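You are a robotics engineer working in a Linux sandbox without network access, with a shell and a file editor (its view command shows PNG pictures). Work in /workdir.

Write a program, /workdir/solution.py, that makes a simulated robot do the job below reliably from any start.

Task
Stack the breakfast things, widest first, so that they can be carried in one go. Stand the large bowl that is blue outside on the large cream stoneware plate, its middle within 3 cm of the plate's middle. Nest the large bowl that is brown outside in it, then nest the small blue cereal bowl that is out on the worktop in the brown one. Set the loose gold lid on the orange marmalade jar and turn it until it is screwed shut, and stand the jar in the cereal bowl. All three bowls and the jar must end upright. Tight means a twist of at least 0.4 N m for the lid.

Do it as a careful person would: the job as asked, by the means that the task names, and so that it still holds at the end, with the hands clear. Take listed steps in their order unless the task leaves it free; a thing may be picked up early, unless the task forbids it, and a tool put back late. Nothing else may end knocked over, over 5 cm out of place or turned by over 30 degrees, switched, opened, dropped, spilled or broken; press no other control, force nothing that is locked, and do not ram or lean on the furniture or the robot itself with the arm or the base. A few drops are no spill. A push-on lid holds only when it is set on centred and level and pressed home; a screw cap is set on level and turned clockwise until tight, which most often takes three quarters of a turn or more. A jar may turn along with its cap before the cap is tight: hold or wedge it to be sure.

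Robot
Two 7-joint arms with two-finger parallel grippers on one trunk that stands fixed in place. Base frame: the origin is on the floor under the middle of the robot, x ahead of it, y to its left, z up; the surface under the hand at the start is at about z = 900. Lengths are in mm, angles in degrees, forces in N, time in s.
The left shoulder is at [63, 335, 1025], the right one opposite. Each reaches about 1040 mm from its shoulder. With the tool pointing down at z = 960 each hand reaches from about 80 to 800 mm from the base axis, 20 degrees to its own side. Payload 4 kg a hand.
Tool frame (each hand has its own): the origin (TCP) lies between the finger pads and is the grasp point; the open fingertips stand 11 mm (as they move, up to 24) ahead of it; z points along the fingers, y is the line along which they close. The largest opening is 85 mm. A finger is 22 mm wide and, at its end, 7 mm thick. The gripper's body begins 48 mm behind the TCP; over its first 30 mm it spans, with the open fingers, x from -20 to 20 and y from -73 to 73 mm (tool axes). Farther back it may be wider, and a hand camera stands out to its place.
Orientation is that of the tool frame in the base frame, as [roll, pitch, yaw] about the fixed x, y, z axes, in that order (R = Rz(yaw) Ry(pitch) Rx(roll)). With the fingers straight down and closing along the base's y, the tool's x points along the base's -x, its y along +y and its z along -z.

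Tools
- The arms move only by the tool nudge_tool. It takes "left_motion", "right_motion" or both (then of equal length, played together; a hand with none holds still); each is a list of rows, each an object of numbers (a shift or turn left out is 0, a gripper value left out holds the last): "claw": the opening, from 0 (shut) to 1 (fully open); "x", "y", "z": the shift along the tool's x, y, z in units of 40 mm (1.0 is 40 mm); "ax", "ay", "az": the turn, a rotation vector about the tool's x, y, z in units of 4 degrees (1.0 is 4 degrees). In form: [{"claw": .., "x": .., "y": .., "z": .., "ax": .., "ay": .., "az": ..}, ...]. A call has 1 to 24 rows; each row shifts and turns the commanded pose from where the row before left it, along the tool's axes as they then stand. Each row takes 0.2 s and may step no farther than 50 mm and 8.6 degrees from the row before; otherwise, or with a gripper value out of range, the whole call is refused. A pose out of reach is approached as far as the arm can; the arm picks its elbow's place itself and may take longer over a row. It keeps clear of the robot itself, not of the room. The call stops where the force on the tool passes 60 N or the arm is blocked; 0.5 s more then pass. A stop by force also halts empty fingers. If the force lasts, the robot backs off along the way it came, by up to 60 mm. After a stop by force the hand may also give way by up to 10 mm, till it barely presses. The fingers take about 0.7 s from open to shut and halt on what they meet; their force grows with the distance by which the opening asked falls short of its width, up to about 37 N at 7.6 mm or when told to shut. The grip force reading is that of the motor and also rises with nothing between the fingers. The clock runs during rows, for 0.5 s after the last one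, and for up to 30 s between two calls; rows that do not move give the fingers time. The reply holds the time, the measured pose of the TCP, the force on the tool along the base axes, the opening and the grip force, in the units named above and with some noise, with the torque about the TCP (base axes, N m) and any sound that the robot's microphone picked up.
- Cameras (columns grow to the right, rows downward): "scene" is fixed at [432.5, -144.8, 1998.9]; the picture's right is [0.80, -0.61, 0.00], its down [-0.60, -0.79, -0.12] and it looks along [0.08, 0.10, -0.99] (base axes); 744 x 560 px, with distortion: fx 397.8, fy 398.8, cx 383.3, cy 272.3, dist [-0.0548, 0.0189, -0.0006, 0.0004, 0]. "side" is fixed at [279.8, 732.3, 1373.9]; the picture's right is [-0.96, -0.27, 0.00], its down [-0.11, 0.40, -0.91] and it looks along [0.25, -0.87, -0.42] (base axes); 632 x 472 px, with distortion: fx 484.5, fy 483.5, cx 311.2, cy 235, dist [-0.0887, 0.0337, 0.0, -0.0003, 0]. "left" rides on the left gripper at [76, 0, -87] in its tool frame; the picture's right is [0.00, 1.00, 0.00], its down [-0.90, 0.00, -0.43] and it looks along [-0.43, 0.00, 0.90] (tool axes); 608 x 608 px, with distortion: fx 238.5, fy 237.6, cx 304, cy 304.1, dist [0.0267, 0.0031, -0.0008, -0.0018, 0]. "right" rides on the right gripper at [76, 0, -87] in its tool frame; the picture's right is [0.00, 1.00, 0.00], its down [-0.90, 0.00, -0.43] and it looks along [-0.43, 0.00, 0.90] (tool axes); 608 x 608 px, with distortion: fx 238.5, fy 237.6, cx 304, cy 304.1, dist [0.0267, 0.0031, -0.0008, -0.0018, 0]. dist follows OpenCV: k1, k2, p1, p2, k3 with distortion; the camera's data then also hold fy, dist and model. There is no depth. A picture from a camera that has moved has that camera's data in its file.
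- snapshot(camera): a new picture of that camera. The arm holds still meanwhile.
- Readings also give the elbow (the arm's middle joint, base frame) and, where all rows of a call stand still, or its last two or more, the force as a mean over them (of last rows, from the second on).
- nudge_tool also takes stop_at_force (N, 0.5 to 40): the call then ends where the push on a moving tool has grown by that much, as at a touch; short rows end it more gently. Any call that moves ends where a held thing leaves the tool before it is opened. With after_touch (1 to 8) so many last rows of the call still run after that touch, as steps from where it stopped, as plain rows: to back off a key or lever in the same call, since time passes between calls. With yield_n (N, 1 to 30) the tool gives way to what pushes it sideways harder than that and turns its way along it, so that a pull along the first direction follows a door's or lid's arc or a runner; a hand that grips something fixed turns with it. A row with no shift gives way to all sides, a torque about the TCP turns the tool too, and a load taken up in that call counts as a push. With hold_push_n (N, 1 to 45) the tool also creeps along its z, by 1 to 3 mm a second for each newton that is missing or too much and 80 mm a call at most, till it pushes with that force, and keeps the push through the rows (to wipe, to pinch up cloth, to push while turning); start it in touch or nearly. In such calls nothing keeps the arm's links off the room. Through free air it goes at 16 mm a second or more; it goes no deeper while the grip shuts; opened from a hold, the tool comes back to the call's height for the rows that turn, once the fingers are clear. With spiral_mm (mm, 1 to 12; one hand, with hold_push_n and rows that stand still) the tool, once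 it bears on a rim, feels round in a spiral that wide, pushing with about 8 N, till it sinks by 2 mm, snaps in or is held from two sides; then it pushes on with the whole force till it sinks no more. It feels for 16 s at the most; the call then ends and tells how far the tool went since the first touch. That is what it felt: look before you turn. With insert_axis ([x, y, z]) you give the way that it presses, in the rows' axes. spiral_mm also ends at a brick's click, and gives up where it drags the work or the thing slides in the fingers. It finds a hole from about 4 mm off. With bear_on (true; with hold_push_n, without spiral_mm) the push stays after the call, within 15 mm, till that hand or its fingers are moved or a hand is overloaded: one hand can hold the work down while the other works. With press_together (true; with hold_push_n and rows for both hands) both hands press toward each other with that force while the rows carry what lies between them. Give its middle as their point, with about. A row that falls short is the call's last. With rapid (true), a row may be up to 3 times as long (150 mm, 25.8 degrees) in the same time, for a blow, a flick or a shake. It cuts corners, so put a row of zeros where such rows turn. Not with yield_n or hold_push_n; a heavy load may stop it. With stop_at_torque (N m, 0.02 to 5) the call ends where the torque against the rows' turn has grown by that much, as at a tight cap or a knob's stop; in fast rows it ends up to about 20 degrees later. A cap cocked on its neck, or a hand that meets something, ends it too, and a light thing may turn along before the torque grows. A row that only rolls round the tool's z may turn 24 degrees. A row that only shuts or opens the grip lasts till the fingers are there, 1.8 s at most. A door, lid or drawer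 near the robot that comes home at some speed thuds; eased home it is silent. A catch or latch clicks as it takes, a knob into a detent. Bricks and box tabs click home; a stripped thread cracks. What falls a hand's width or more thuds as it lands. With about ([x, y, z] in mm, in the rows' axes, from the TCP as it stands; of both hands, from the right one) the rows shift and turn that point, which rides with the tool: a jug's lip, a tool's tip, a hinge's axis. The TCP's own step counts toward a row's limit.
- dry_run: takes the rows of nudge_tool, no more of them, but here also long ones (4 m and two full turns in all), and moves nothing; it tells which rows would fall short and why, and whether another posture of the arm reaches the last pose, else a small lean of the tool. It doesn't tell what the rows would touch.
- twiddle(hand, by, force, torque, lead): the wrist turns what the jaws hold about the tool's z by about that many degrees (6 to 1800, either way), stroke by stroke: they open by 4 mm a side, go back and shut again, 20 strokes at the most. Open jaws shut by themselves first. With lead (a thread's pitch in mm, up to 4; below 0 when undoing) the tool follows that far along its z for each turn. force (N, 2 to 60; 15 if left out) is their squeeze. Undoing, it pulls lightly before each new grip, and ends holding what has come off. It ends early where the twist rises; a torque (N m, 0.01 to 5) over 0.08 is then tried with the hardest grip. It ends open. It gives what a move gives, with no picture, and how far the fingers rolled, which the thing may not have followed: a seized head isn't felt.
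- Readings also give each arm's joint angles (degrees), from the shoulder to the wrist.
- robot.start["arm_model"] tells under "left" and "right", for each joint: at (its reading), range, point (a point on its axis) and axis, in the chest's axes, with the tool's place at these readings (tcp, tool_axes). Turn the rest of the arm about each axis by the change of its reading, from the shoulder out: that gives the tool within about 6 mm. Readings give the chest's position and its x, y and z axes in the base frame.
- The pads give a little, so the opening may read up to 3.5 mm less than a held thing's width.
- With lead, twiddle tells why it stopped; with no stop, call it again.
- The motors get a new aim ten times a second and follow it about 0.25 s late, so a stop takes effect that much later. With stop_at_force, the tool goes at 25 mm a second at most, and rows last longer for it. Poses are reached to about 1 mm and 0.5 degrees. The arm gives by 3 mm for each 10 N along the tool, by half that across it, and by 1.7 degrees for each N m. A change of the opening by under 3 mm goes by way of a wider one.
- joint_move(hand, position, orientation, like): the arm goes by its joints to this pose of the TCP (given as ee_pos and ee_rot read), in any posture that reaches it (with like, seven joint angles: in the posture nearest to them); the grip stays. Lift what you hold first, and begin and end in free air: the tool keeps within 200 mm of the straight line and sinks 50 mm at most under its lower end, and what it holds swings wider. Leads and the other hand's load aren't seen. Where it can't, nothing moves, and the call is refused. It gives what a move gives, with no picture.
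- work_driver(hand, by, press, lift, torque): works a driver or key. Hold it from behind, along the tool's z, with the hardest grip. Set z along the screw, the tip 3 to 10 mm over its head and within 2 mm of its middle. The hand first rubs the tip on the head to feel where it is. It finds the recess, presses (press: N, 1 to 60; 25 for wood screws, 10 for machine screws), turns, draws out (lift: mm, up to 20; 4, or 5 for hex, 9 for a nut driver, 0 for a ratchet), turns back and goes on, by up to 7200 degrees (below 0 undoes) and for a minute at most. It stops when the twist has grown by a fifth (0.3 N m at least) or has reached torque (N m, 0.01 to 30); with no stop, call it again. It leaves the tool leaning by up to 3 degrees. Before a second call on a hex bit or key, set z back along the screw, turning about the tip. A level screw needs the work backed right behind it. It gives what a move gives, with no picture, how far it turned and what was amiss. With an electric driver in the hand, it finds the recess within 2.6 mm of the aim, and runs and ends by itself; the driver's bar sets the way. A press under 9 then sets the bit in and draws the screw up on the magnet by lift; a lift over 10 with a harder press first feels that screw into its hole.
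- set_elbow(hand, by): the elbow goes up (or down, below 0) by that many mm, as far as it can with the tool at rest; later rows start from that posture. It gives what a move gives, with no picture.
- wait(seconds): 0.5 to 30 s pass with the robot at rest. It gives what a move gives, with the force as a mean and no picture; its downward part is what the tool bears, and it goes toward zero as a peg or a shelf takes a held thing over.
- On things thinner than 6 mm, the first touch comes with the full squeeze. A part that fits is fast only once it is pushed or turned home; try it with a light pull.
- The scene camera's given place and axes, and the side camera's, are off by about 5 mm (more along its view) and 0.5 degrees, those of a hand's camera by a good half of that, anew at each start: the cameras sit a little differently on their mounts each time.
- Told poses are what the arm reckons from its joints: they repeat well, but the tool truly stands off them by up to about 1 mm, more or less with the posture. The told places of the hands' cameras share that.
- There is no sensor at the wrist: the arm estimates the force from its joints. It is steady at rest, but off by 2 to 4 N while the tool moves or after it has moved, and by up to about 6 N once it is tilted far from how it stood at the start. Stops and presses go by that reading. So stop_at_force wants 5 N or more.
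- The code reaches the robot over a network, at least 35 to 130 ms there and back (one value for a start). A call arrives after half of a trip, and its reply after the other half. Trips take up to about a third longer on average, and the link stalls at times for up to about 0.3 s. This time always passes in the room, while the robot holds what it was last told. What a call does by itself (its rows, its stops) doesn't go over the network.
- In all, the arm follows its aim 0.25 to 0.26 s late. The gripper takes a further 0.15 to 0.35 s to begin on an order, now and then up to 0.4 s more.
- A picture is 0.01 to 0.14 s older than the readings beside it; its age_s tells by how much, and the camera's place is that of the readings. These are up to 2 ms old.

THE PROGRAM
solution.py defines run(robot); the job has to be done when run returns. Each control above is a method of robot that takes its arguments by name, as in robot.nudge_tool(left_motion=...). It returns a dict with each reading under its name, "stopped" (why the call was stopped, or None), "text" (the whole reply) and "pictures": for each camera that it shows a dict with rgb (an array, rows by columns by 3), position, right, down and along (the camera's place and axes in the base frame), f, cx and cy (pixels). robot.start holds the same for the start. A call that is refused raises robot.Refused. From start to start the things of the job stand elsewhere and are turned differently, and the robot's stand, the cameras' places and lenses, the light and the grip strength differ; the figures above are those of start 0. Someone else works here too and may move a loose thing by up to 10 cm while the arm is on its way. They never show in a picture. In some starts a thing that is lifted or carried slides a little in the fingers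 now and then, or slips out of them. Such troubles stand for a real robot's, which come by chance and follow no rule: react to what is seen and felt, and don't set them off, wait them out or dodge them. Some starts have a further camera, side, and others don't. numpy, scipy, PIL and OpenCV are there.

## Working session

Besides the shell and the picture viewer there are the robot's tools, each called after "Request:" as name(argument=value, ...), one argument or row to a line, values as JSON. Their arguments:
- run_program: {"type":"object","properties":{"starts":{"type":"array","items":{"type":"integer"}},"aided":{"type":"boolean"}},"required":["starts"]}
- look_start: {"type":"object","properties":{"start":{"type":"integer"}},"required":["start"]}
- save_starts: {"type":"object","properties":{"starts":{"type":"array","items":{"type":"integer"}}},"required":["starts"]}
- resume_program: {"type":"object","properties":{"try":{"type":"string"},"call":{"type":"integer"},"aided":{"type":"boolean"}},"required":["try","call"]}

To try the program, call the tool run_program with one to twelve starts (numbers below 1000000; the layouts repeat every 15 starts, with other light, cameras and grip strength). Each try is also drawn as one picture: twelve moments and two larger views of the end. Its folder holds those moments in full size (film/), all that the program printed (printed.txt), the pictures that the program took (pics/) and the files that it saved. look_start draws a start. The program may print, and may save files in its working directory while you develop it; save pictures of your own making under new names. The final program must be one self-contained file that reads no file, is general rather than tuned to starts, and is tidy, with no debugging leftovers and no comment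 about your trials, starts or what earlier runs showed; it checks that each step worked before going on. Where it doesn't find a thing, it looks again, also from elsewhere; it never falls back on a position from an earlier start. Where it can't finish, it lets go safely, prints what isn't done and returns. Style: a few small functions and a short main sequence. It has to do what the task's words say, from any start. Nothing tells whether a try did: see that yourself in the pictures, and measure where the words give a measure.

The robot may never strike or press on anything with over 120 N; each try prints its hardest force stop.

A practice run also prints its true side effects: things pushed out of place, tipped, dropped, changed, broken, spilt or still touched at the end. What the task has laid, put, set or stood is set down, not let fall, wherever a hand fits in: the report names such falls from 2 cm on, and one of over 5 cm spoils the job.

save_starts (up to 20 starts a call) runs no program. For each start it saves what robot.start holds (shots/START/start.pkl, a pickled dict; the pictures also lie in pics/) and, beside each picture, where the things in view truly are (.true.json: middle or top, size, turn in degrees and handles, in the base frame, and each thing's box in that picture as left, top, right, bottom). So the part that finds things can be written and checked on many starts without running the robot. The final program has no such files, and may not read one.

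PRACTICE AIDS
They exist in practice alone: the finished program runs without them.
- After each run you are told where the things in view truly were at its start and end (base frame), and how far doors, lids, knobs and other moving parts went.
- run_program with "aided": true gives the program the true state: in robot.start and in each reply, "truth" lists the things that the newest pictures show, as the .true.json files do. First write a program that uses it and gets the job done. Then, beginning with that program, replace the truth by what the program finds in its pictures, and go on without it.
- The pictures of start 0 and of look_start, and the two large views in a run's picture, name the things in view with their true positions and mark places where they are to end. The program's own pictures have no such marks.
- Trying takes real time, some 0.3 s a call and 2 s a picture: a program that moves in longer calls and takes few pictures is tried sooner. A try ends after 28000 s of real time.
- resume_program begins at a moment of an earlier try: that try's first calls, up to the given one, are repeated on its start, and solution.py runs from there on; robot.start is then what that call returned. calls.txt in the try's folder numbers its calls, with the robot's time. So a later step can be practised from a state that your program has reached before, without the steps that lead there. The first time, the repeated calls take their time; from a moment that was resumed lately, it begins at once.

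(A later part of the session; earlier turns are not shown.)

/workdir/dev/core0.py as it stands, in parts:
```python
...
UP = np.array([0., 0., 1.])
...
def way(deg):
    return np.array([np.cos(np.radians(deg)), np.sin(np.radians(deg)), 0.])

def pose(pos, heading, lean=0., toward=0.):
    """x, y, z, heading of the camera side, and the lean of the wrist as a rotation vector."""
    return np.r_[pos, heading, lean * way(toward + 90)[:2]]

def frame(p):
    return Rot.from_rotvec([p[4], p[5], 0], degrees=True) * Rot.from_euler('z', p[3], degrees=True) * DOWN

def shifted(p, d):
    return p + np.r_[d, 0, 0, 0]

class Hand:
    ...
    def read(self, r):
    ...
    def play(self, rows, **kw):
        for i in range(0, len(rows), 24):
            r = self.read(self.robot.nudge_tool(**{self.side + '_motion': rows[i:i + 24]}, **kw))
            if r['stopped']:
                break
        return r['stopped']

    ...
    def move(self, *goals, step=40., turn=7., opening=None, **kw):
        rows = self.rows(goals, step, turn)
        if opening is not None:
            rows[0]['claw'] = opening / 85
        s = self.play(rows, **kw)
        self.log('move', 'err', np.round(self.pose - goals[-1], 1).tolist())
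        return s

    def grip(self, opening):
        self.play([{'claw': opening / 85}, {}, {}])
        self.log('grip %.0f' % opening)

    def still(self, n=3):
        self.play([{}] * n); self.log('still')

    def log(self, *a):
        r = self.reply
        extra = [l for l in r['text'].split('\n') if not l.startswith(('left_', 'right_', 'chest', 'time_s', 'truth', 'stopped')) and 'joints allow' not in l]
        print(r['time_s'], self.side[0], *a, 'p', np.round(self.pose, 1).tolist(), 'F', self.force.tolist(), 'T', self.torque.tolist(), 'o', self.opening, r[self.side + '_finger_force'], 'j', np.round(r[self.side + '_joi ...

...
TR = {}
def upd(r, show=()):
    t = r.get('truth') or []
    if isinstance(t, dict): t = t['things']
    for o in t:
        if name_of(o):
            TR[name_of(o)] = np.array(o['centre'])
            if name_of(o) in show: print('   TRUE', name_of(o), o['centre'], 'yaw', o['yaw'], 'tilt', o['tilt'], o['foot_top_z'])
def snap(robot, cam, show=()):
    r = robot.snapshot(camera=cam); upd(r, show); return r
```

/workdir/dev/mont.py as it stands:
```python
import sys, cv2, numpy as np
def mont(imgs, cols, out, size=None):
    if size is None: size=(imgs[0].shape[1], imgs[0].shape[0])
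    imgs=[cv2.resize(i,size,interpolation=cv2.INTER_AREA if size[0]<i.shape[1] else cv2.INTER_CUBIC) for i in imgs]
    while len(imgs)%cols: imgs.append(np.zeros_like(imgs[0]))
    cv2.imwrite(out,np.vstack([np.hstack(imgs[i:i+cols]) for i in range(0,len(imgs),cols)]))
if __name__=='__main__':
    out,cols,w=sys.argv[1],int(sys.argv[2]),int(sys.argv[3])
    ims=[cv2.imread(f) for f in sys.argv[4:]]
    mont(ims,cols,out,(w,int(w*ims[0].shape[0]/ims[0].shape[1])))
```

```bash
cd /workdir; grep -v "^\[" runs/004_start0/printed.txt | sed -e 's/ j \[[^]]*\]//' -e 's/left hand out of reach.*/REACH/' | cut -c1-420 ; python3 dev/mont.py tmp/a.png 3 608 $(ls runs/004_start0/pics/*_left.png | sort | sed -n '3p;5p;7p;8p;10p;13p')
```

```text
3.2 r move err [0.1, -0.2, 0.2, -0.1, 0.3, -0.0] p [300.1, -420.2, 1200.2, 89.9, 0.3, -0.0] F [0.8, -1.1, 0.2] T [0.26, 0.0, 0.08] o 85.2 0.2  
12.2 l move err [-42.3, 25.0, 17.0, -38.2, -0.1, -0.2] p [587.7, 15.0, 1117.0, 51.8, -0.1, -0.2] F [-1.4, 0.4, 0.1] T [0.04, -0.17, 0.04] o 85.2 0.1  REACH
   TRUE jar [630.0, -10.0, 951.0] yaw -90.0 tilt 0 [900.0, 1003.0]
13.5 l move err [-27.7, 15.5, 42.6, -23.8, -0.2, -0.4] p [602.3, 5.5, 1092.6, 66.2, -0.2, -0.4] F [0.2, 1.2, -0.1] T [-0.14, 0.12, -0.1] o 85.2 0.0  REACH
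   TRUE jar [630.0, -10.0, 951.0] yaw -90.0 tilt 0 [900.0, 1003.0]
15.2 l move err [0.5, 0.4, 0.3, 0.1, -0.0, 0.0] p [630.5, 130.4, 1050.3, 90.1, -0.0, 0.0] F [0.0, 1.5, 1.5] T [-0.14, -0.03, -0.07] o 85.2 0.1  
   TRUE lid [630.0, 130.0, 907.0] yaw -90.0 tilt 0 [900.0, 914.0]
17.1 l move err [0.0, -0.1, -0.7, 0.0, 0.2, 0.1] p [630.0, 129.9, 959.3, 90.0, 0.2, 0.1] F [-0.7, -1.0, 0.4] T [0.09, -0.04, -0.04] o 85.2 0.0  
   TRUE lid [630.0, 130.0, 907.0] yaw -90.0 tilt 0 [900.0, 914.0]
17.9 l move err [0.2, -0.2, 0.2, 0.0, -0.1, -0.2] p [630.2, 129.8, 945.2, 90.0, -0.1, -0.2] F [-0.7, -1.2, 2.0] T [0.28, 0.11, -0.02] o 85.2 0.0  
   TRUE lid [630.0, 130.0, 907.0] yaw -90.0 tilt 0 [900.0, 914.0]
19.4 l move err [-0.3, 0.0, 0.0, 0.0, -0.1, -0.2] p [629.7, 130.0, 921.0, 90.0, -0.1, -0.2] F [-1.6, 0.7, 0.5] T [0.13, -0.14, 0.08] o 85.2 0.1  
21.9 l move err [-0.1, 0.6, 5.8, -0.0, -0.1, 0.2] p [629.9, 130.6, 910.8, 90.0, -0.1, 0.2] F [-1.5, 1.9, 3.3] T [-0.09, 0.0, 0.05] o 85.2 0.3 stopped in row 9 (left hand): the force on the tool changed by as much as was asked; the c 
23.1 l still p [630.0, 130.7, 910.8, 90.0, -0.1, 0.2] F [-1.9, 1.7, 2.7] T [-0.13, -0.09, 0.04] o 85.2 0.4  
24.1 l move err [-0.1, -0.7, 0.3, -0.0, -0.1, 0.2] p [629.9, 129.3, 921.3, 90.0, -0.1, 0.2] F [-0.2, 0.8, 2.4] T [-0.05, 0.11, -0.03] o 85.2 0.0  
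25.9 l grip 0 p [630.0, 129.4, 920.5, 90.0, -0.2, 0.2] F [-2.0, 0.0, 0.7] T [0.03, -0.14, -0.02] o 60.5 36.8  
   TRUE lid [630.0, 130.0, 907.0] yaw -90.0 tilt 0 [900.0, 914.0]
29.0 l move err [-1.0, 15.7, -0.9, -0.0, 0.2, -0.2] p [629.0, 5.7, 1049.1, 90.0, 0.2, -0.2] F [1.2, -0.3, 0.8] T [-0.05, 0.14, 0.03] o 60.5 36.9  REACH
   TRUE jar [630.0, -10.0, 951.0] yaw -90.0 tilt 0 [900.0, 1003.0]
   TRUE lid [629.0, 6.0, 1036.0] yaw -90.0 tilt 1 [1028.0, 1043.0]
30.3 l move err [-0.5, 4.0, 5.8, 0.7, 0.1, -0.5] p [629.5, -6.0, 1035.8, 90.7, 0.1, -0.5] F [-8.4, 9.5, 6.3] T [-0.2, -0.52, 0.38] o 60.5 36.7  
   TRUE jar [630.0, -10.0, 951.0] yaw -90.0 tilt 0 [900.0, 1003.0]
   TRUE lid [630.0, -5.0, 1022.0] yaw -89.0 tilt 1 [1015.0, 1030.0]
31.8 l move err [-8.8, 1.2, 26.0, 0.3, 1.6, 0.5] p [621.2, -8.8, 1031.0, 90.3, 1.6, 0.5] F [1.2, 1.5, -0.1] T [-0.21, 0.2, 0.03] o 60.5 36.5 stopped in row 4 (left hand): the force on the tool changed by as much as was asked; the c 
34.1 l still p [628.6, -8.9, 1035.1, 89.8, -0.0, -0.0] F [-2.0, 0.3, 0.5] T [0.08, -0.17, 0.12] o 60.5 37.0  
   TRUE jar [630.0, -10.0, 951.0] yaw -90.0 tilt 0 [900.0, 1003.0]
   TRUE lid [629.0, -8.0, 1022.0] yaw -90.0 tilt 0 [1015.0, 1029.0]
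42.0 l twiddle p [629.5, -7.9, 1034.0, -30.1, 0.0, -0.0] F [-2.0, 0.1, 2.3] T [-0.02, -0.11, -0.03] o 74.4 0.2  fingers rolled: 120.0 strokes: 2
   TRUE jar [630.0, -10.0, 951.0] yaw -90.0 tilt 0 [900.0, 1003.0]
   TRUE lid [630.0, -10.0, 1002.0] yaw 150.0 tilt 0 [995.0, 1009.0]
45.1 l twiddle p [629.5, -7.9, 1034.0, -30.1, 0.0, -0.0] F [-1.8, 0.4, 1.8] T [-0.06, -0.07, -0.08] o 0.0 28.3 the jaws are shut, and hold nothing fingers rolled: 0.0 strokes: 0
   TRUE jar [630.0, -10.0, 951.0] yaw -90.0 tilt 0 [900.0, 1003.0]
   TRUE lid [630.0, -10.0, 1002.0] yaw 150.0 tilt 0 [995.0, 1009.0]
49.5 l move err [-0.6, 0.2, -0.9, -1.5, 0.1, -0.1] p [629.4, -9.8, 1033.1, 88.5, 0.1, -0.1] F [-0.3, 1.8, 1.9] T [-0.2, -0.02, -0.05] o 0.0 28.5  
50.7 l grip 0 p [629.5, -9.6, 1033.2, 88.4, 0.1, -0.2] F [-1.0, 1.6, 1.6] T [-0.2, -0.08, -0.03] o 0.0 28.3  
52.5 l push p [629.2, -9.4, 1032.7, 88.4, -0.3, -1.0] F [1.0, 0.2, 14.2] T [-0.03, 0.07, -0.01] o 0.0 26.9  
55.1 l turn p [629.4, -9.3, 1032.6, 58.6, -0.3, -0.7] F [-0.1, 1.3, 13.4] T [-0.06, 0.1, 0.01] o 0.0 27.1  
   TRUE jar [630.0, -10.0, 951.0] yaw -90.0 tilt 0 [900.0, 1003.0]
   TRUE lid [630.0, -10.0, 1002.0] yaw 121.0 tilt 0 [995.0, 1009.0]
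58.0 l turn p [629.6, -9.2, 1032.3, 28.7, -0.4, -0.9] F [0.6, 0.6, 13.8] T [-0.01, -0.03, 0.03] o 0.0 27.2  
   TRUE jar [630.0, -10.0, 951.0] yaw -90.0 tilt 0 [900.0, 1003.0]
   TRUE lid [630.0, -10.0, 1002.0] yaw 92.0 tilt 0 [995.0, 1009.0]
60.6 l move err [-0.8, 0.2, 0.6, -0.3, -0.1, 0.0] p [629.2, -9.8, 1032.9, 89.7, -0.1, 0.0] F [-0.3, 2.9, 14.2] T [-0.28, 0.09, -0.21] o 0.0 26.9  
61.8 l grip 0 p [629.2, -9.7, 1032.9, 89.8, -0.1, 0.0] F [-0.9, 3.3, 15.0] T [-0.37, 0.0, -0.15] o 0.0 27.1  
63.6 l push p [629.0, -9.7, 1032.7, 89.8, -0.3, -0.6] F [-0.9, 3.1, 29.9] T [-0.17, 0.14, -0.11] o 0.0 26.7  
66.3 l turn p [629.4, -9.5, 1032.5, 60.1, -0.2, -0.4] F [-0.5, 2.3, 27.8] T [-0.06, 0.01, 0.1] o 0.0 26.5  
   TRUE jar [630.0, -10.0, 951.0] yaw -90.0 tilt 0 [900.0, 1003.0]
   TRUE lid [630.0, -10.0, 1002.0] yaw 123.0 tilt 0 [995.0, 1009.0]
69.0 l turn p [629.6, -9.2, 1032.2, 30.0, -0.5, -0.7] F [1.4, 1.2, 29.1] T [0.01, 0.29, 0.05] o 0.0 26.8  
   TRUE jar [630.0, -10.0, 951.0] yaw -90.0 tilt 0 [900.0, 1003.0]
   TRUE lid [630.0, -10.0, 1002.0] yaw 93.0 tilt 0 [995.0, 1009.0]
71.5 l grip 85 p [629.5, -8.8, 1031.4, 29.9, -0.5, -0.6] F [-0.5, 1.2, 1.2] T [-0.01, 0.0, 0.01] o 85.2 0.0  
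72.3 l move err [0.0, 0.0, -59.9, 0.0, 0.0, 0.0] p [629.5, -8.8, 1031.5, 29.9, -0.5, -0.6] F [-0.3, 1.0, 1.0] T [0.0, 0.06, 0.0] o 85.2 0.0  REACH
   TRUE jar [630.0, -10.0, 951.0] yaw -90.0 tilt 0 [900.0, 1003.0]
   TRUE lid [630.0, -10.0, 1002.0] yaw 93.0 tilt 0 [995.0, 1009.0]
```

View /workdir/tmp/a.png

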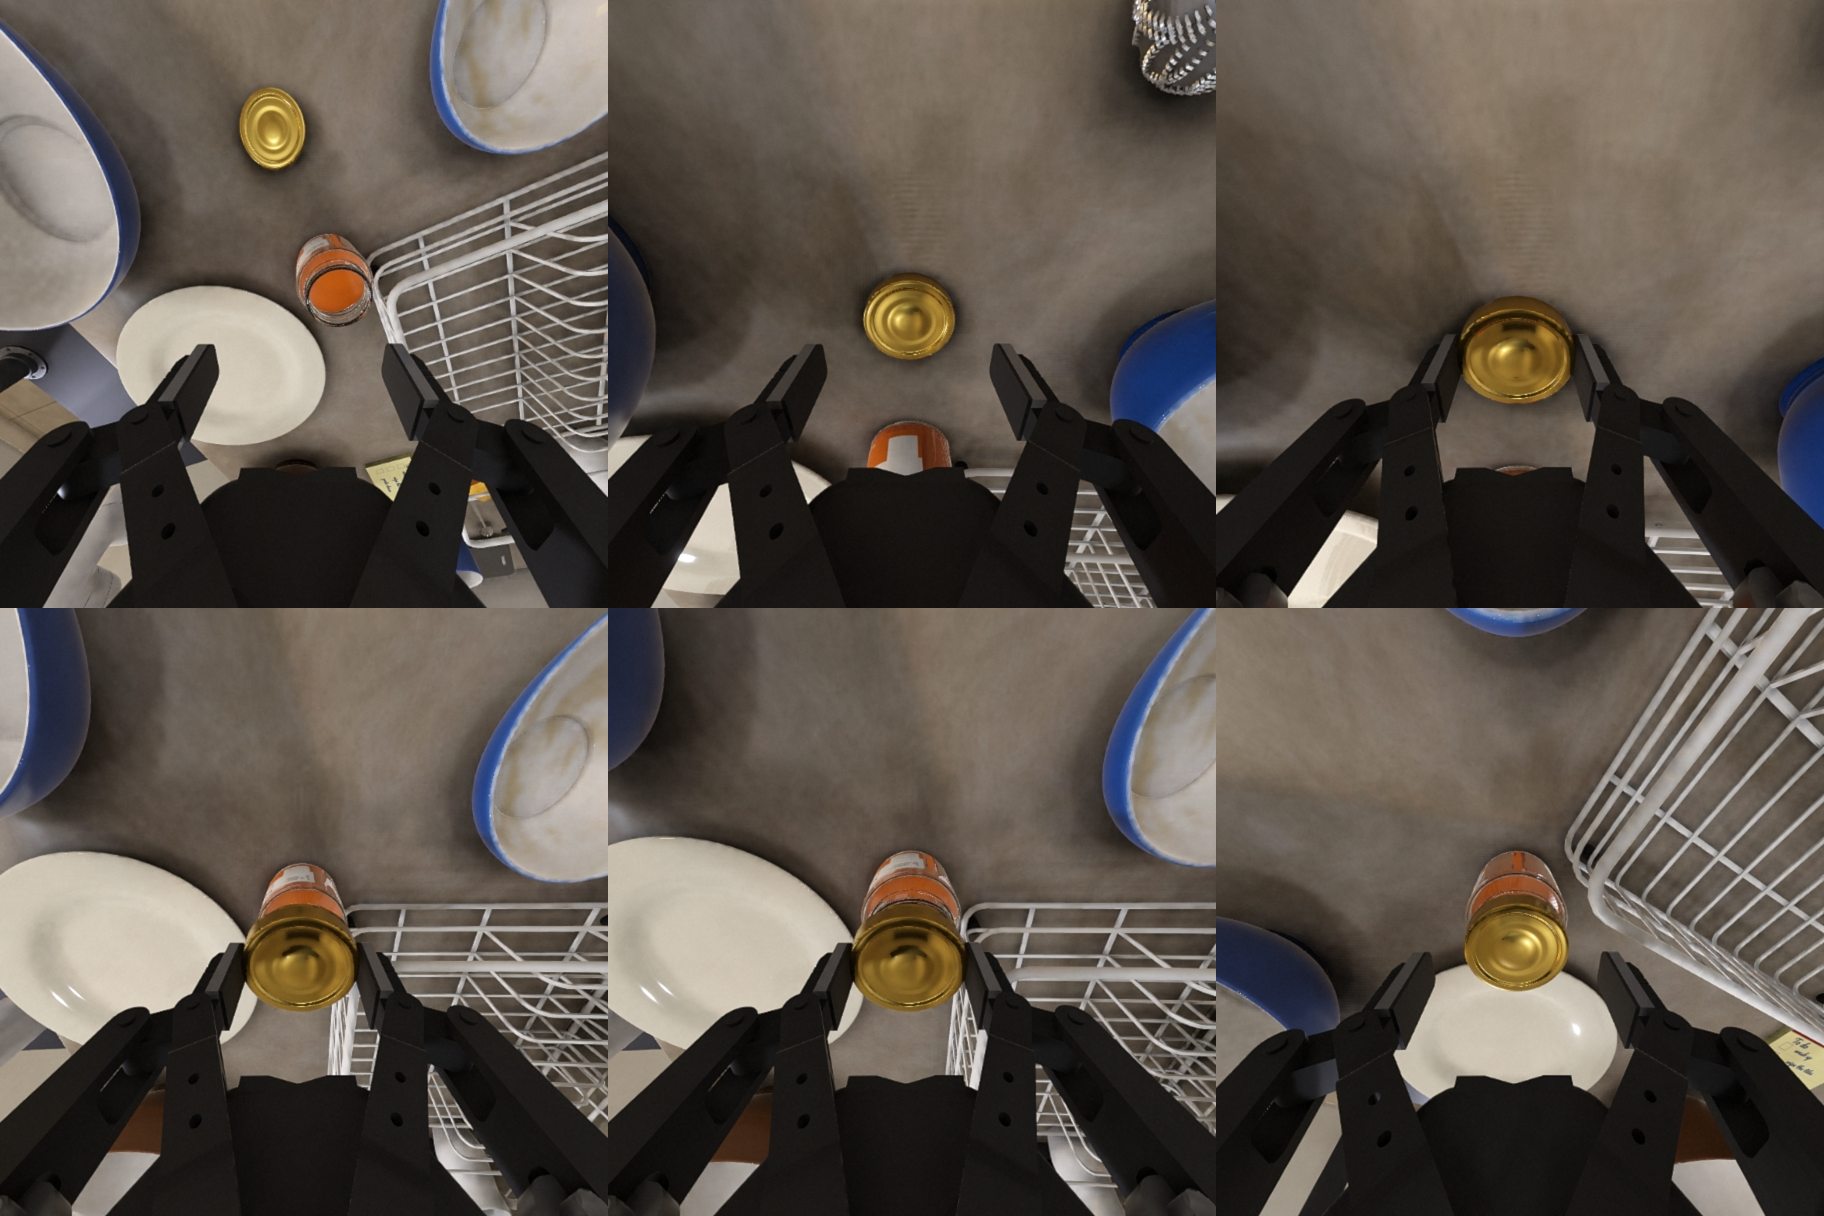

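```bash
cd /workdir && cat > dev/e3.py <<'EOF'

def rim_pose(c, top, R, az, head, lean, depth):
    return pose(np.r_[c[:2], top] + way(az) * (R - depth * np.sin(np.radians(lean))) - UP * depth * np.cos(np.radians(lean)), head, lean, az)

def bowl(robot, h, name, R, H, az, head, lean, depth, onto, rest, clear, tip=0):
    while True:
        c = TR[name].copy()
        g = rim_pose(c, 900 + H, R, az, head, lean, depth)
        back = -frame(g).apply(UP)
        h.move(shifted(g, back * 45), opening=40)
        snap(robot, h.side, [name])
        if np.linalg.norm(c - TR[name]) < 3: break
    h.move(g, step=10, stop_at_force=8)
    h.grip(0)
    h.move(shifted(g, UP * 20), step=5)
    snap(robot, h.side, [name])
    d = np.r_[TR[onto][:2] - TR[name][:2], 0]
    g2 = shifted(rim_pose(c, 900 + H, R, az, head, lean - tip, depth), d + np.radians(tip) * (UP * (R + 30) - way(az) * H))
    h.move(shifted(g, UP * clear), shifted(g2, UP * clear), step=25)
    snap(robot, 'scene', [name]); snap(robot, h.side)
    h.move(shifted(g2, UP * (rest + 25)), step=15)
    h.move(shifted(g2, UP * (rest - 10)), step=3, stop_at_force=6)
    h.still()
    snap(robot, 'side', [name, onto])
    h.grip(h.opening + 10)
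    h.move(shifted(h.pose, back * 50), shifted(h.pose, back * 50 + UP * 80), step=15)
    snap(robot, h.side, [name, onto])
    return c

def run(robot):
    upd(robot.start)
    L, Rr = Hand(robot, 'left'), Hand(robot, 'right')
    Rr.move(pose([300, -420, 1200], 90))
    W = bowl(robot, L, 'blue', 107, 100, 150, 60, 13, 0, 'plate', 6, 45)
    L.move(pose([330, 350, 1200], 60))
    bowl(robot, Rr, 'brown', 102, 100, -150, -60, 12, -3, 'blue', 28, 135, 2)
    Rr.move(pose([300, -420, 1200], 0))
    bowl(robot, L, 'cereal', 72, 68, 165, 75, 17, -5, 'brown', 36, 150, 6)
    snap(robot, 'scene')
    while True:
        c = TR['jar'].copy()
        g = pose(np.r_[c[:2], 994] + 10 * (way(170) * np.sin(np.radians(25)) + UP * np.cos(np.radians(25))), -10, 25, 170)
        back = -frame(g).apply(UP)
        L.move(shifted(g, back * 50), opening=85); snap(robot, 'left', ['jar'])
        if np.linalg.norm(c - TR['jar']) < 3: break
    L.move(g, step=10, stop_at_force=8); L.grip(0)
    L.move(shifted(g, UP * 35), step=8); snap(robot, 'left', ['jar'])
    d = np.r_[(W - c)[:2], 0]
    L.move(shifted(g, d + UP * 35), shifted(g, d + UP * 8), step=20)
    L.move(shifted(g, d - UP * 8), step=3, stop_at_force=6); L.grip(85)
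    L.move(shifted(g, d + back * 70))
    for H in (-60, 30, 120):
        L.move(pose(np.r_[W[:2], 1050], H)); snap(robot, 'left', ['jar'])
    L.move(pose(np.r_[W[:2], 1030] - 76 * way(30), 30)); snap(robot, 'left', ['jar'])
    L.move(pose(np.r_[TR['lid'][:2], 1060], 30))
    while True:
        c = TR['lid'].copy()
        L.move(pose(np.r_[c[:2], 960], 30)); snap(robot, 'left', ['lid'])
        if np.linalg.norm(c - TR['lid']) < 3: break
    L.move(pose(np.r_[c[:2], 921], 30), step=8); L.grip(0)
    L.move(pose(np.r_[c[:2], 1050], 30), step=25)
    J = TR['jar']
    hold = pose(np.r_[J[:2], 948] + way(205) * 4, 25, 76, 205)
    back = -frame(hold).apply(UP)
    Rr.move(pose([300, -50, 1200], 25), opening=85)
    Rr.move(shifted(hold, back * 80 + UP * 160))
    Rr.move(shifted(hold, back * 80), step=20); snap(robot, 'right', ['jar']); snap(robot, 'side')
    Rr.move(hold, step=10, stop_at_force=8); snap(robot, 'right', ['jar'])
    Rr.grip(0); snap(robot, 'right', ['jar']); snap(robot, 'side')
    J = TR['jar']
    L.move(pose(np.r_[J[:2], 1050], 70), step=25); snap(robot, 'left', ['lid', 'jar'])
    L.move(pose(np.r_[J[:2], 1030], 70), step=10); snap(robot, 'left', ['lid', 'jar']); snap(robot, 'right'); snap(robot, 'side')
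    L.move(pose(np.r_[J[:2], 1005], 70), step=2, stop_at_force=6)
    L.still(); snap(robot, 'right', ['lid', 'jar'])
    for k in range(6):
        for i in range(3):
            s = L.play([{'az': 1.25}] * 6, stop_at_torque=0.7); L.log('turn')
            if s: break
        snap(robot, 'side', ['lid', 'jar'])
        if s: break
        L.grip(75); L.move(pose(L.pose[:3], 70)); L.grip(0)
    L.still()
    L.grip(80); snap(robot, 'side', ['lid', 'jar'])
EOF
cat dev/core0.py dev/e3.py > solution.py
```

```text
(no output)
```

Request:
run_program(
  starts=[0],
  aided=true,
)

```text
start 0: the program ran to its end; ended at 231 s after 146 calls; force stops 0; side effects: jam jar tipped; plate was pushed out of place; dirty bowl is still touched; picture: runs/005_start0/film.png
truly, at the start (base frame, mm): serving bowl middle [420.0, 170.0, 950.0], turned -90.0 degrees; large stoneware plate middle [440.0, -100.0, 912.0], turned -90.0 degrees; serving bowl middle [420.0, -380.0, 950.0], turned -90.0 degrees; serving bowl top [420.0, 170.0, 908.0], turned -90.0 degrees; cereal bowl middle [821.0, 100.0, 934.0], turned -83.0 degrees; serving bowl brown top [420.0, -380.0, 908.0], turned -90.0 degrees; orange marmalade jar middle [630.0, -10.0, 951.0], turned -90.0 degrees; dirty bowl top [821.0, 100.0, 908.0], turned -83.0 degrees; mug middle [400.0, 382.0, 947.0], turned -90.0 degrees; lid middle [630.0, 130.0, 907.0], turned -90.0 degrees
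truly, at the end (base frame, mm): serving bowl middle [306.0, -182.0, 958.0], turned -81.0 degrees; large stoneware plate middle [328.0, -165.0, 912.0], turned -82.0 degrees; serving bowl middle [306.0, -181.0, 980.0], turned -82.0 degrees; cereal bowl middle [450.0, -87.0, 976.0], turned -75.0 degrees; orange marmalade jar middle [554.0, -32.0, 935.0], turned -76.0 degrees; lid middle [541.0, -32.0, 972.0], turned -155.0 degrees; dish rack middle [820.0, -216.0, 963.0], turned -90.0 degrees; steel scourer middle [750.0, 278.0, 916.0]; spray bottle middle [950.0, 72.0, 1035.0], turned -90.0 degrees; sponge middle [702.0, 363.0, 916.0]; wall cupboard light button middle [761.0, -40.0, 1406.0], slid to -0.0 (shut 0.0, open 2.0); spray bottle trigger middle [950.0, 108.0, 1125.0], turned to -0.0 degrees (shut 0.0, open 20.0)
truly, parts that move: spray bottle trigger turns from 0 (shut) to 20 (open) degrees: -0 at the start, -0 to -0 on the way, -0 at the end; washing-up liquid flip lid turns from 0 (shut) to 150 (open) degrees: -0 at the start, -0 to -0 on the way, -0 at the end; wall cupboard light button slides from 0 (shut) to 2 (open) mm: -0 at the start, -0 to -0 on the way, -0 at the end
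[43, 45, 18, 48, -13, 89, -100]  
203.6 l turn p [549.6, -32.3, 1005.9, 39.8, -0.1, 0.4] F [-1.8, 1.0, 3.4] T [0.15, -0.04, 0.01] o 0.0 27.1 j [41, 45, 12, 47, -9, 89, -72]  
205.4 l turn p [549.6, -32.2, 1006.0, 10.0, 0.1, 0.3] F [-0.8, 0.5, 3.7] T [0.22, 0.0, 0.05] o 0.0 27.2 j [39, 45, 6, 47, -4, 89, -44]  
207.2 l turn p [549.6, -32.2, 1005.7, -20.2, 0.1, 0.3] F [-0.4, 0.6, 3.3] T [0.27, 0.07, 0.08] o 0.0 19.9 j [36, 45, 0, 47, 0, 89, -16]  
   TRUE jar [552.0, -33.0, 935.0] yaw -75.0 tilt 90 [890.0, 981.0]
   TRUE lid [544.0, -39.0, 973.0] yaw -149.0 tilt 8 [961.0, 985.0]
209.3 l grip 75 p [549.5, -32.7, 1005.1, -20.1, 0.1, 0.4] F [0.3, 0.7, 1.6] T [0.11, 0.06, -0.1] o 75.6 0.1 j [36, 45, 0, 47, 0, 89, -16]  
212.5 l move err [0.4, 0.3, 0.0, 0.2, -0.3, -0.3] p [549.9, -32.4, 1005.1, 70.2, -0.3, -0.3] F [0.3, -0.4, 1.8] T [0.17, 0.08, 0.04] o 75.6 0.1 j [44, 44, 20, 49, -14, 88, -100]  
214.5 l grip 0 p [550.4, -32.5, 1005.8, 70.2, -0.2, -0.3] F [1.4, 1.5, 2.4] T [-0.15, 0.18, 0.04] o 0.0 26.5 j [44, 44, 20, 48, -14, 88, -99]  
216.3 l turn p [549.9, -32.7, 1006.1, 40.0, -0.2, 0.1] F [-0.9, 1.5, 2.7] T [0.05, 0.02, -0.07] o 0.0 26.8 j [41, 44, 13, 48, -10, 89, -72]  
218.1 l turn p [549.9, -32.2, 1006.1, 10.3, 0.1, -0.2] F [-0.4, 1.6, 3.8] T [-0.04, -0.07, -0.04] o 0.0 26.6 j [39, 44, 7, 47, -5, 88, -44]  
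219.8 l turn p [549.9, -32.1, 1005.8, -19.9, -0.1, -0.3] F [0.1, 0.5, 4.0] T [0.07, -0.12, 0.03] o 0.0 26.8 j [37, 44, 1, 48, -1, 88, -16]  
   TRUE jar [552.0, -33.0, 935.0] yaw -75.0 tilt 90 [890.0, 981.0]
   TRUE lid [542.0, -36.0, 973.0] yaw -155.0 tilt 8 [961.0, 985.0]
221.9 l grip 75 p [549.6, -32.1, 1005.2, -20.0, -0.2, -0.2] F [-0.5, 0.3, 1.0] T [0.15, -0.02, 0.04] o 75.1 0.0 j [37, 44, 1, 48, -1, 88, -16]  
225.1 l move err [-0.2, -0.8, 0.3, 0.0, 0.0, 0.1] p [549.4, -32.9, 1005.5, 70.0, 0.0, 0.1] F [-0.6, 0.8, 0.9] T [-0.02, -0.04, 0.09] o 75.1 0.1 j [44, 45, 19, 48, -13, 89, -100]  
227.3 l grip 0 p [549.7, -31.8, 1005.7, 70.0, 0.0, 0.1] F [-1.0, 0.9, 3.1] T [0.03, -0.07, 0.02] o 0.0 28.8 j [44, 45, 19, 48, -13, 89, -100]  
228.5 l still p [549.7, -31.8, 1005.7, 70.0, 0.0, 0.1] F [-1.1, 0.7, 2.8] T [0.05, -0.11, 0.02] o 0.0 29.0 j [44, 45, 19, 48, -13, 89, -100]  
230.7 l grip 80 p [549.7, -32.1, 1005.4, 69.9, 0.0, 0.1] F [-0.2, -1.0, -0.1] T [0.24, 0.13, -0.03] o 79.9 0.0 j [44, 45, 19, 48, -13, 89, -100]  
   TRUE jar [554.0, -32.0, 935.0] yaw -76.0 tilt 90 [890.0, 979.0]
   TRUE lid [541.0, -32.0, 972.0] yaw -155.0 tilt 8 [960.0, 985.0]
```

```bash
cd /workdir; cat > dev/show.sh <<'EOF'
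#!/bin/bash
sed -e 's/ j \[[^]]*\]//' -e 's/ T \[[^]]*\]//' -e 's/err \[[^]]*\] //' -e 's/[a-z]* hand out of reach, approached as far as the arm can//' -e 's/the force on the tool changed.*/TOUCH/' $1/printed.txt | cut -c1-230 | sed -n "$2"
EOF
chmod +x dev/show.sh; dev/show.sh runs/005_start0 '2,70p'
```

```text
11.5 l move p [319.1, 228.9, 1043.5, 60.1, -6.6, -11.2] F [-0.3, -0.1, 1.3] o 40.3 0.1  
   TRUE blue [420.0, 170.0, 950.0] yaw -90.0 tilt 0 [900.0, 1000.0]
14.0 l move p [327.4, 223.4, 1000.3, 60.1, -6.6, -11.2] F [-1.4, 0.8, 1.6] o 40.3 0.0  
15.8 l grip 0 p [327.2, 223.7, 1000.2, 60.1, -6.3, -10.8] F [-1.7, 1.7, 1.2] o 5.5 36.1  
17.2 l move p [326.9, 223.7, 1019.6, 60.0, -6.4, -11.3] F [-0.4, -0.9, -6.5] o 5.5 36.1  
   TRUE blue [420.0, 169.0, 969.0] yaw -90.0 tilt 0 [919.0, 1020.0]
20.6 l move p [345.9, -45.1, 1045.9, 59.8, -6.9, -11.7] F [-1.2, 0.5, -4.5] o 5.5 35.9  
   TRUE blue [439.0, -100.0, 997.0] yaw -91.0 tilt 1 [945.0, 1049.0]
21.6 l move p [348.3, -45.9, 1031.2, 60.2, -6.1, -11.3] F [-1.3, 1.6, -5.5] o 5.5 35.4  
24.4 l move p [347.0, -46.2, 1007.8, 60.2, -6.5, -11.5] F [-1.4, 1.0, -3.4] o 5.5 35.6 stopped in row 11 (left hand): TOUCH
25.6 l still p [347.2, -46.1, 1007.9, 60.2, -6.6, -11.5] F [-2.2, 0.1, -4.1] o 5.5 35.2  
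   TRUE blue [440.0, -100.0, 958.0] yaw -90.0 tilt 0 [908.0, 1009.0]
   TRUE plate [440.0, -100.0, 912.0] yaw -90.0 tilt 0 [900.0, 924.0]
27.3 l grip 16 p [347.5, -46.3, 1007.5, 60.2, -6.6, -11.5] F [-1.4, 0.7, 0.4] o 16.1 0.0  
30.1 l move p [337.5, -39.9, 1136.9, 60.2, -6.6, -11.5] F [0.0, 0.8, 0.8] o 16.1 0.0  
   TRUE blue [441.0, -100.0, 958.0] yaw -90.0 tilt 0 [908.0, 1008.0]
   TRUE plate [440.0, -100.0, 912.0] yaw -90.0 tilt 0 [900.0, 924.0]
32.8 l move p [332.3, 350.1, 1199.3, 59.7, -0.3, 0.2] F [-0.6, 0.2, 0.1] o 16.1 0.1  
37.7 r move p [322.4, -435.4, 1045.9, -59.9, 6.1, -10.2] F [0.1, -1.0, 1.9] o 40.1 0.0  
   TRUE brown [401.0, -437.0, 950.0] yaw -90.0 tilt 0 [900.0, 1000.0]
38.8 r move p [304.7, -493.7, 1048.2, -59.8, 6.1, -10.5] F [2.1, -0.5, -0.8] o 40.1 0.1  
   TRUE brown [397.0, -450.0, 950.0] yaw -90.0 tilt 0 [900.0, 1000.0]
39.8 r move p [299.1, -505.6, 1046.2, -60.3, 5.9, -10.4] F [0.7, -0.4, -1.2] o 40.1 0.0  
   TRUE brown [397.0, -450.0, 950.0] yaw -90.0 tilt 0 [900.0, 1000.0]
42.2 r move p [308.6, -501.1, 1003.5, -59.7, 6.0, -10.3] F [0.4, -0.7, 0.9] o 40.1 0.1  
44.0 r grip 0 p [308.3, -501.3, 1003.3, -59.8, 5.9, -10.1] F [-0.1, -1.5, 0.1] o 5.5 35.5  
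45.4 r move p [308.8, -502.0, 1022.6, -60.2, 5.8, -10.3] F [-0.7, -1.1, -5.6] o 5.5 36.0  
   TRUE brown [398.0, -451.0, 968.0] yaw -91.0 tilt 1 [916.0, 1020.0]
50.3 r move p [351.4, -148.8, 1143.7, -59.5, 5.6, -9.1] F [-0.9, -1.9, -6.8] o 5.5 35.6  
   TRUE brown [439.0, -97.0, 1087.0] yaw -90.0 tilt 2 [1033.0, 1142.0]
53.0 r move p [354.9, -149.0, 1061.2, -60.1, 4.5, -8.7] F [1.5, -1.6, -6.8] o 5.5 35.9  
55.5 r move p [354.9, -147.7, 1042.0, -60.1, 5.5, -9.8] F [-0.3, -1.7, -2.6] o 5.5 35.8 stopped in row 9 (right hand): TOUCH
56.7 r still p [355.1, -147.4, 1042.1, -60.1, 5.1, -9.5] F [0.6, -1.3, -2.2] o 5.5 35.4  
   TRUE blue [441.0, -100.0, 958.0] yaw -90.0 tilt 0 [908.0, 1008.0]
   TRUE brown [445.0, -97.0, 989.0] yaw -91.0 tilt 0 [938.0, 1040.0]
58.4 r grip 16 p [354.7, -147.7, 1041.6, -60.1, 4.6, -8.4] F [-1.3, -2.9, 1.2] o 16.3 1.4  
61.0 r move p [345.0, -153.3, 1169.6, -60.2, 4.7, -8.7] F [1.5, 0.1, 0.3] o 16.1 0.2  
   TRUE blue [441.0, -100.0, 958.0] yaw -90.0 tilt 0 [908.0, 1008.0]
   TRUE brown [447.0, -95.0, 984.0] yaw -90.0 tilt 8 [915.0, 1053.0]
63.5 r move p [299.3, -420.1, 1200.2, 0.2, 0.4, -0.1] F [0.5, -0.7, -0.4] o 16.1 0.0  
66.7 l move p [737.3, 122.9, 1013.6, 74.8, -4.0, -16.4] F [-1.0, 0.7, 1.5] o 40.1 0.0  
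   TRUE cereal [821.0, 100.0, 934.0] yaw -83.0 tilt 0 [900.0, 968.0]
69.1 l move p [749.7, 119.4, 973.6, 74.8, -4.5, -16.2] F [-0.1, -0.3, 1.4] o 40.1 0.1  
71.1 l grip 0 p [749.6, 119.4, 973.9, 75.1, -4.7, -16.4] F [-0.7, 1.4, 2.3] o 3.6 33.4  
72.5 l move p [749.8, 119.6, 990.9, 75.0, -4.0, -16.1] F [0.1, -1.0, -3.1] o 3.6 33.5  
   TRUE cereal [820.0, 99.0, 949.0] yaw -85.0 tilt 2 [911.0, 986.0]
75.0 l move p [747.4, 119.5, 1114.4, 75.1, -4.6, -16.9] F [-0.3, 0.2, -2.7] o 3.6 33.3  : row 6 (row 6: joint 4 at its end (1 is at the shoulder); short by 9.0 mm and 0.0 degrees)
   TRUE cereal [818.0, 99.0, 1073.0] yaw -84.0 tilt 1 [1036.0, 1109.0]
82.1 l move p [387.7, -74.6, 1047.5, 75.8, -3.6, -11.4] F [3.7, 2.9, 2.1] o 3.6 33.6  
83.6 l move p [387.7, -73.8, 1044.0, 75.9, -4.3, -11.8] F [0.4, 0.4, -1.8] o 3.6 33.0 stopped in row 4 (left hand): TOUCH
84.8 l still p [387.9, -74.0, 1044.4, 75.9, -4.3, -11.8] F [0.4, 0.4, -3.3] o 3.1 33.4  
   TRUE brown [308.0, -180.0, 980.0] yaw -82.0 tilt 4 [921.0, 1040.0]
   TRUE cereal [455.0, -91.0, 997.0] yaw -84.0 tilt 6 [953.0, 1041.0]
86.5 l grip 13 p [387.9, -74.5, 1044.8, 75.9, -4.3, -11.9] F [-0.2, -1.1, 1.9] o 12.7 0.0  
89.1 l move p [373.7, -71.1, 1172.7, 75.9, -4.3, -11.8] F [-2.0, -0.1, 0.4] o 12.7 0.1  
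   TRUE brown [308.0, -180.0, 980.0] yaw -82.0 tilt 3 [922.0, 1039.0]
   TRUE cereal [448.0, -90.0, 977.0] yaw -77.0 tilt 19 [914.0, 1039.0]
92.5 l move p [524.3, -27.8, 1048.5, -10.4, -4.5, -24.6] F [-0.6, 1.7, 2.1] o 85.2 0.1  
   TRUE jar [549.0, -32.0, 935.0] yaw -74.0 tilt 90 [890.0, 979.0]
95.2 l move p [544.6, -30.0, 1002.2, -9.7, -4.3, -24.6] F [-1.0, -0.1, 2.2] o 85.2 0.0  
97.4 l grip 0 p [544.3, -30.5, 1002.4, -9.7, -4.3, -24.6] F [-2.5, 0.2, 2.2] o 0.0 29.8  
99.0 l move p [545.2, -32.0, 1038.8, -10.2, -4.5, -24.6] F [-0.4, 0.9, 2.2] o 0.0 30.2  
   TRUE jar [549.0, -32.0, 935.0] yaw -74.0 tilt 90 [890.0, 979.0]
102.7 l move p [414.7, 170.2, 1011.6, -9.9, -4.1, -24.8] F [0.5, -2.2, 2.0] o 0.0 29.5  
104.5 l move p [416.3, 171.5, 995.2, -9.8, -4.0, -24.8] F [-0.7, -0.9, 1.2] o 0.0 29.7  
106.7 l grip 85 p [416.0, 171.2, 995.2, -10.0, -4.3, -24.6] F [-0.8, -0.6, -0.1] o 85.2 0.2  
107.7 l move p [386.9, 176.0, 1065.9, -9.9, -4.4, -24.8] F [-0.3, -0.9, 0.2] o 85.2 0.0  
110.0 l move p [419.3, 169.8, 1050.0, -60.3, 0.1, 0.4] F [-0.9, -0.4, 0.5] o 85.2 0.1  
   TRUE jar [549.0, -32.0, 935.0] yaw -74.0 tilt 90 [890.0, 979.0]
```

View /workdir/runs/005_start0/film.png

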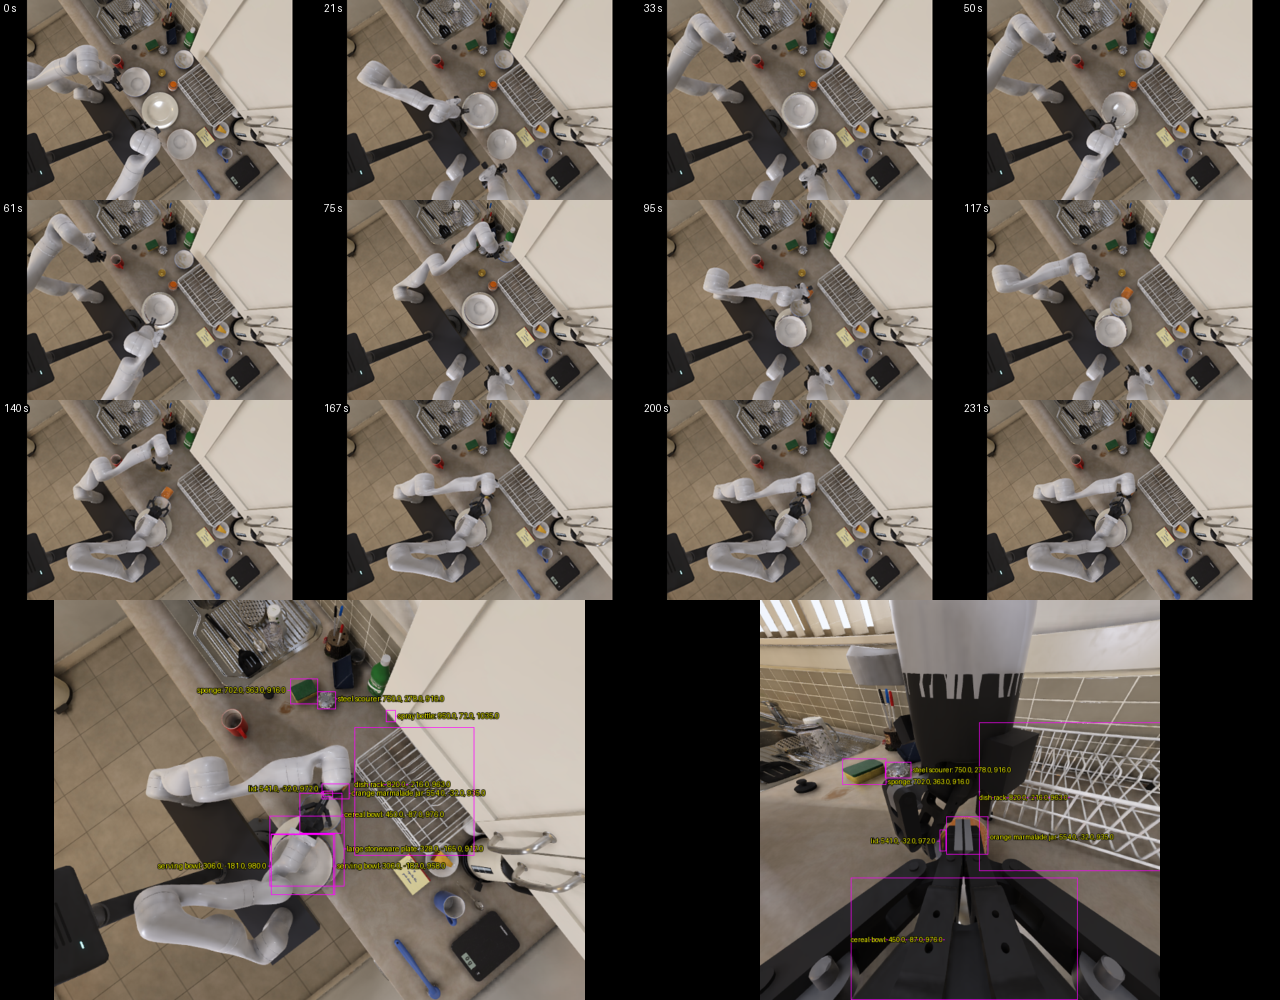

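```bash
cd /workdir && sed -n '17,24p' runs/005_start0/calls.txt | tr '\n' ';'; python3 - <<'EOF'
s=open('dev/core0.py').read()
s=s.replace("        self.log('move', 'err', np.round(self.pose - goals[-1], 1).tolist())\n","        self.log('move')\n        if 'stop_at_force' not in kw and np.abs(self.pose - goals[-1]).max() > 8: raise RuntimeError('short')\n")
open('dev/core0.py','w').write(s)
s=open('dev/e3.py').read()
a=s.index("    Rr.move(pose([300, -420, 1200], 90))"); b=s.index("    snap(robot, 'scene')\n    while")
s=s[:a]+"    W = np.array([450., 190, 0])\n    L.move(pose([520, 80, 1120], -10, 25, 170))\n"+s[b:]
s+='''
    Rr.grip(85)
    L.move(pose(L.pose[:3], 70)); L.grip(0)
    for push in (10, 30):
        L.play([{}] * 4, hold_push_n=push); L.log('push')
        L.play([{'az': 0.5}] * 10, hold_push_n=push, stop_at_torque=0.7); L.log('turn')
        snap(robot, 'right', ['lid', 'jar'])
    L.grip(85)
'''
open('dev/e4.py','w').write(s)
EOF
cat dev/core0.py dev/e4.py > solution.py
```

```text
17 30.1 s nudge_tool;18 30.1 s snapshot;19 32.8 s nudge_tool;20 37.7 s nudge_tool;21 37.8 s snapshot;22 38.8 s nudge_tool;23 38.9 s snapshot;24 39.8 s nudge_tool;
```

Request:
resume_program(
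  try="005_start0",
  call=19,
  aided=true,
)

```text
start 0: the program ran to its end; ended at 151 s after 76 calls; force stops 0; side effects: none; picture: runs/006_start0/film.png
truly, at the start (base frame, mm): serving bowl middle [420.0, 170.0, 950.0], turned -90.0 degrees; large stoneware plate middle [440.0, -100.0, 912.0], turned -90.0 degrees; serving bowl middle [420.0, -380.0, 950.0], turned -90.0 degrees; serving bowl top [420.0, 170.0, 908.0], turned -90.0 degrees; cereal bowl middle [821.0, 100.0, 934.0], turned -83.0 degrees; serving bowl brown top [420.0, -380.0, 908.0], turned -90.0 degrees; orange marmalade jar middle [630.0, -10.0, 951.0], turned -90.0 degrees; dirty bowl top [821.0, 100.0, 908.0], turned -83.0 degrees; mug middle [400.0, 382.0, 947.0], turned -90.0 degrees; lid middle [630.0, 130.0, 907.0], turned -90.0 degrees
truly, at the end (base frame, mm): serving bowl middle [441.0, -100.0, 958.0], turned -90.0 degrees; large stoneware plate middle [440.0, -100.0, 912.0], turned -90.0 degrees; serving bowl middle [420.0, -380.0, 950.0], turned -90.0 degrees; serving bowl top [441.0, -100.0, 916.0], turned -90.0 degrees; cereal bowl middle [821.0, 100.0, 934.0], turned -83.0 degrees; serving bowl brown top [420.0, -380.0, 908.0], turned -90.0 degrees; orange marmalade jar middle [457.0, 186.0, 951.0], turned -133.0 degrees; dirty bowl top [821.0, 100.0, 908.0], turned -83.0 degrees; lid middle [457.0, 186.0, 1000.0], turned 6.0 degrees; mug middle [400.0, 382.0, 947.0], turned -90.0 degrees; sink plug middle [580.0, 445.0, 914.0], turned -90.0 degrees; sponge middle [702.0, 363.0, 916.0]; steel scourer middle [750.0, 278.0, 916.0]
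truly, parts that move: wall cupboard light button slides from 0 (shut) to 2 (open) mm: -0 at the start, -0 to -0 on the way, -0 at the end; spray bottle trigger turns from 0 (shut) to 20 (open) degrees: -0 at the start, -0 to -0 on the way, -0 at the end; washing-up liquid flip lid turns from 0 (shut) to 150 (open) degrees: -0 at the start, -0 to -0 on the way, -0 at the end
5, 17, 8, 92, -2, 71, -87]  
126.4 l turn p [454.0, 187.9, 1015.7, 40.1, 0.1, 0.1] F [-1.1, -0.2, 1.3] T [0.14, 0.0, 0.05] o 61.2 36.8 j [21, 17, 2, 92, -1, 71, -59]  
128.2 l turn p [453.9, 188.0, 1015.3, 9.9, 0.1, 0.1] F [-0.4, 0.2, 0.8] T [0.02, 0.31, -0.02] o 61.2 36.1 j [17, 17, -3, 92, 1, 71, -31]  
130.3 l turn p [453.9, 188.0, 1015.3, -13.4, 0.1, 0.1] F [0.0, 1.4, 1.4] T [-0.03, 0.43, -0.12] o 61.2 36.2 j [14, 17, -7, 92, 2, 71, -8] stopped in row 6 (left hand): the torque grew by the amount asked; the commanded pose is n 
   TRUE jar [454.0, 188.0, 952.0] yaw -93.0 tilt 0 [900.0, 1003.0]
   TRUE lid [454.0, 188.0, 1000.0] yaw 46.0 tilt 0 [993.0, 1007.0]
131.6 l still p [453.9, 187.6, 1015.3, -13.3, 0.0, 0.1] F [1.5, 0.3, 0.7] T [0.0, 0.39, -0.18] o 61.2 37.0 j [14, 17, -7, 92, 2, 71, -9]  
133.2 l grip 80 p [453.9, 187.6, 1015.3, -12.8, 0.0, 0.1] F [-0.5, 0.7, 2.0] T [-0.02, 0.13, 0.03] o 79.9 0.0 j [14, 17, -7, 92, 2, 71, -9]  
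   TRUE jar [454.0, 187.0, 951.0] yaw -93.0 tilt 0 [900.0, 1003.0]
   TRUE lid [454.0, 187.0, 1000.0] yaw 46.0 tilt 0 [993.0, 1007.0]
134.9 r grip 85 p [450.9, 186.1, 948.0, 24.2, 30.8, -69.7] F [1.2, -1.5, -1.4] T [0.09, -0.35, 0.37] o 84.7 0.0 j [64, 47, -13, 113, 126, 71, -157]  
137.9 l move p [454.2, 188.1, 1015.0, 69.9, -0.1, -0.2] F [-0.3, -0.5, -0.2] T [0.2, 0.09, 0.08] o 79.9 0.0 j [25, 17, 8, 93, -2, 71, -87]  
140.2 l grip 0 p [454.3, 188.2, 1015.3, 69.9, -0.0, -0.1] F [-0.1, -0.2, 2.4] T [0.18, 0.11, 0.06] o 60.5 36.6 j [25, 17, 8, 93, -2, 71, -87]  
141.6 l push p [454.3, 188.2, 1015.2, 70.0, -0.1, -0.2] F [-3.0, 1.6, 11.4] T [0.07, 0.08, 0.09] o 60.5 36.2 j [25, 17, 8, 93, -2, 71, -87]  
144.1 l turn p [454.7, 186.9, 1015.3, 50.2, -0.2, -0.4] F [0.4, -1.3, 10.1] T [0.09, 0.05, 0.06] o 60.5 36.0 j [23, 17, 4, 93, -1, 70, -69]  
   TRUE jar [454.0, 186.0, 951.0] yaw -113.0 tilt 0 [900.0, 1003.0]
   TRUE lid [454.0, 186.0, 1000.0] yaw 26.0 tilt 0 [993.0, 1007.0]
145.6 l push p [454.8, 186.8, 1015.2, 50.2, -0.2, -0.6] F [-4.4, 2.9, 31.0] T [0.02, 0.37, 0.08] o 60.5 36.2 j [23, 17, 4, 93, -1, 70, -69]  
149.0 l turn p [457.2, 186.8, 1015.0, 30.5, -0.4, -1.1] F [-0.5, 0.2, 29.6] T [0.22, 0.28, 0.32] o 60.5 36.5 j [20, 16, 0, 93, 0, 70, -50]  
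   TRUE jar [457.0, 186.0, 951.0] yaw -133.0 tilt 0 [900.0, 1003.0]
   TRUE lid [457.0, 186.0, 1000.0] yaw 6.0 tilt 0 [992.0, 1007.0]
151.2 l grip 85 p [457.6, 186.3, 1015.1, 30.5, -0.4, -1.1] F [-0.8, 0.0, 0.6] T [0.06, 0.13, -0.06] o 85.2 0.1 j [20, 16, 0, 93, 0, 70, -50]
```

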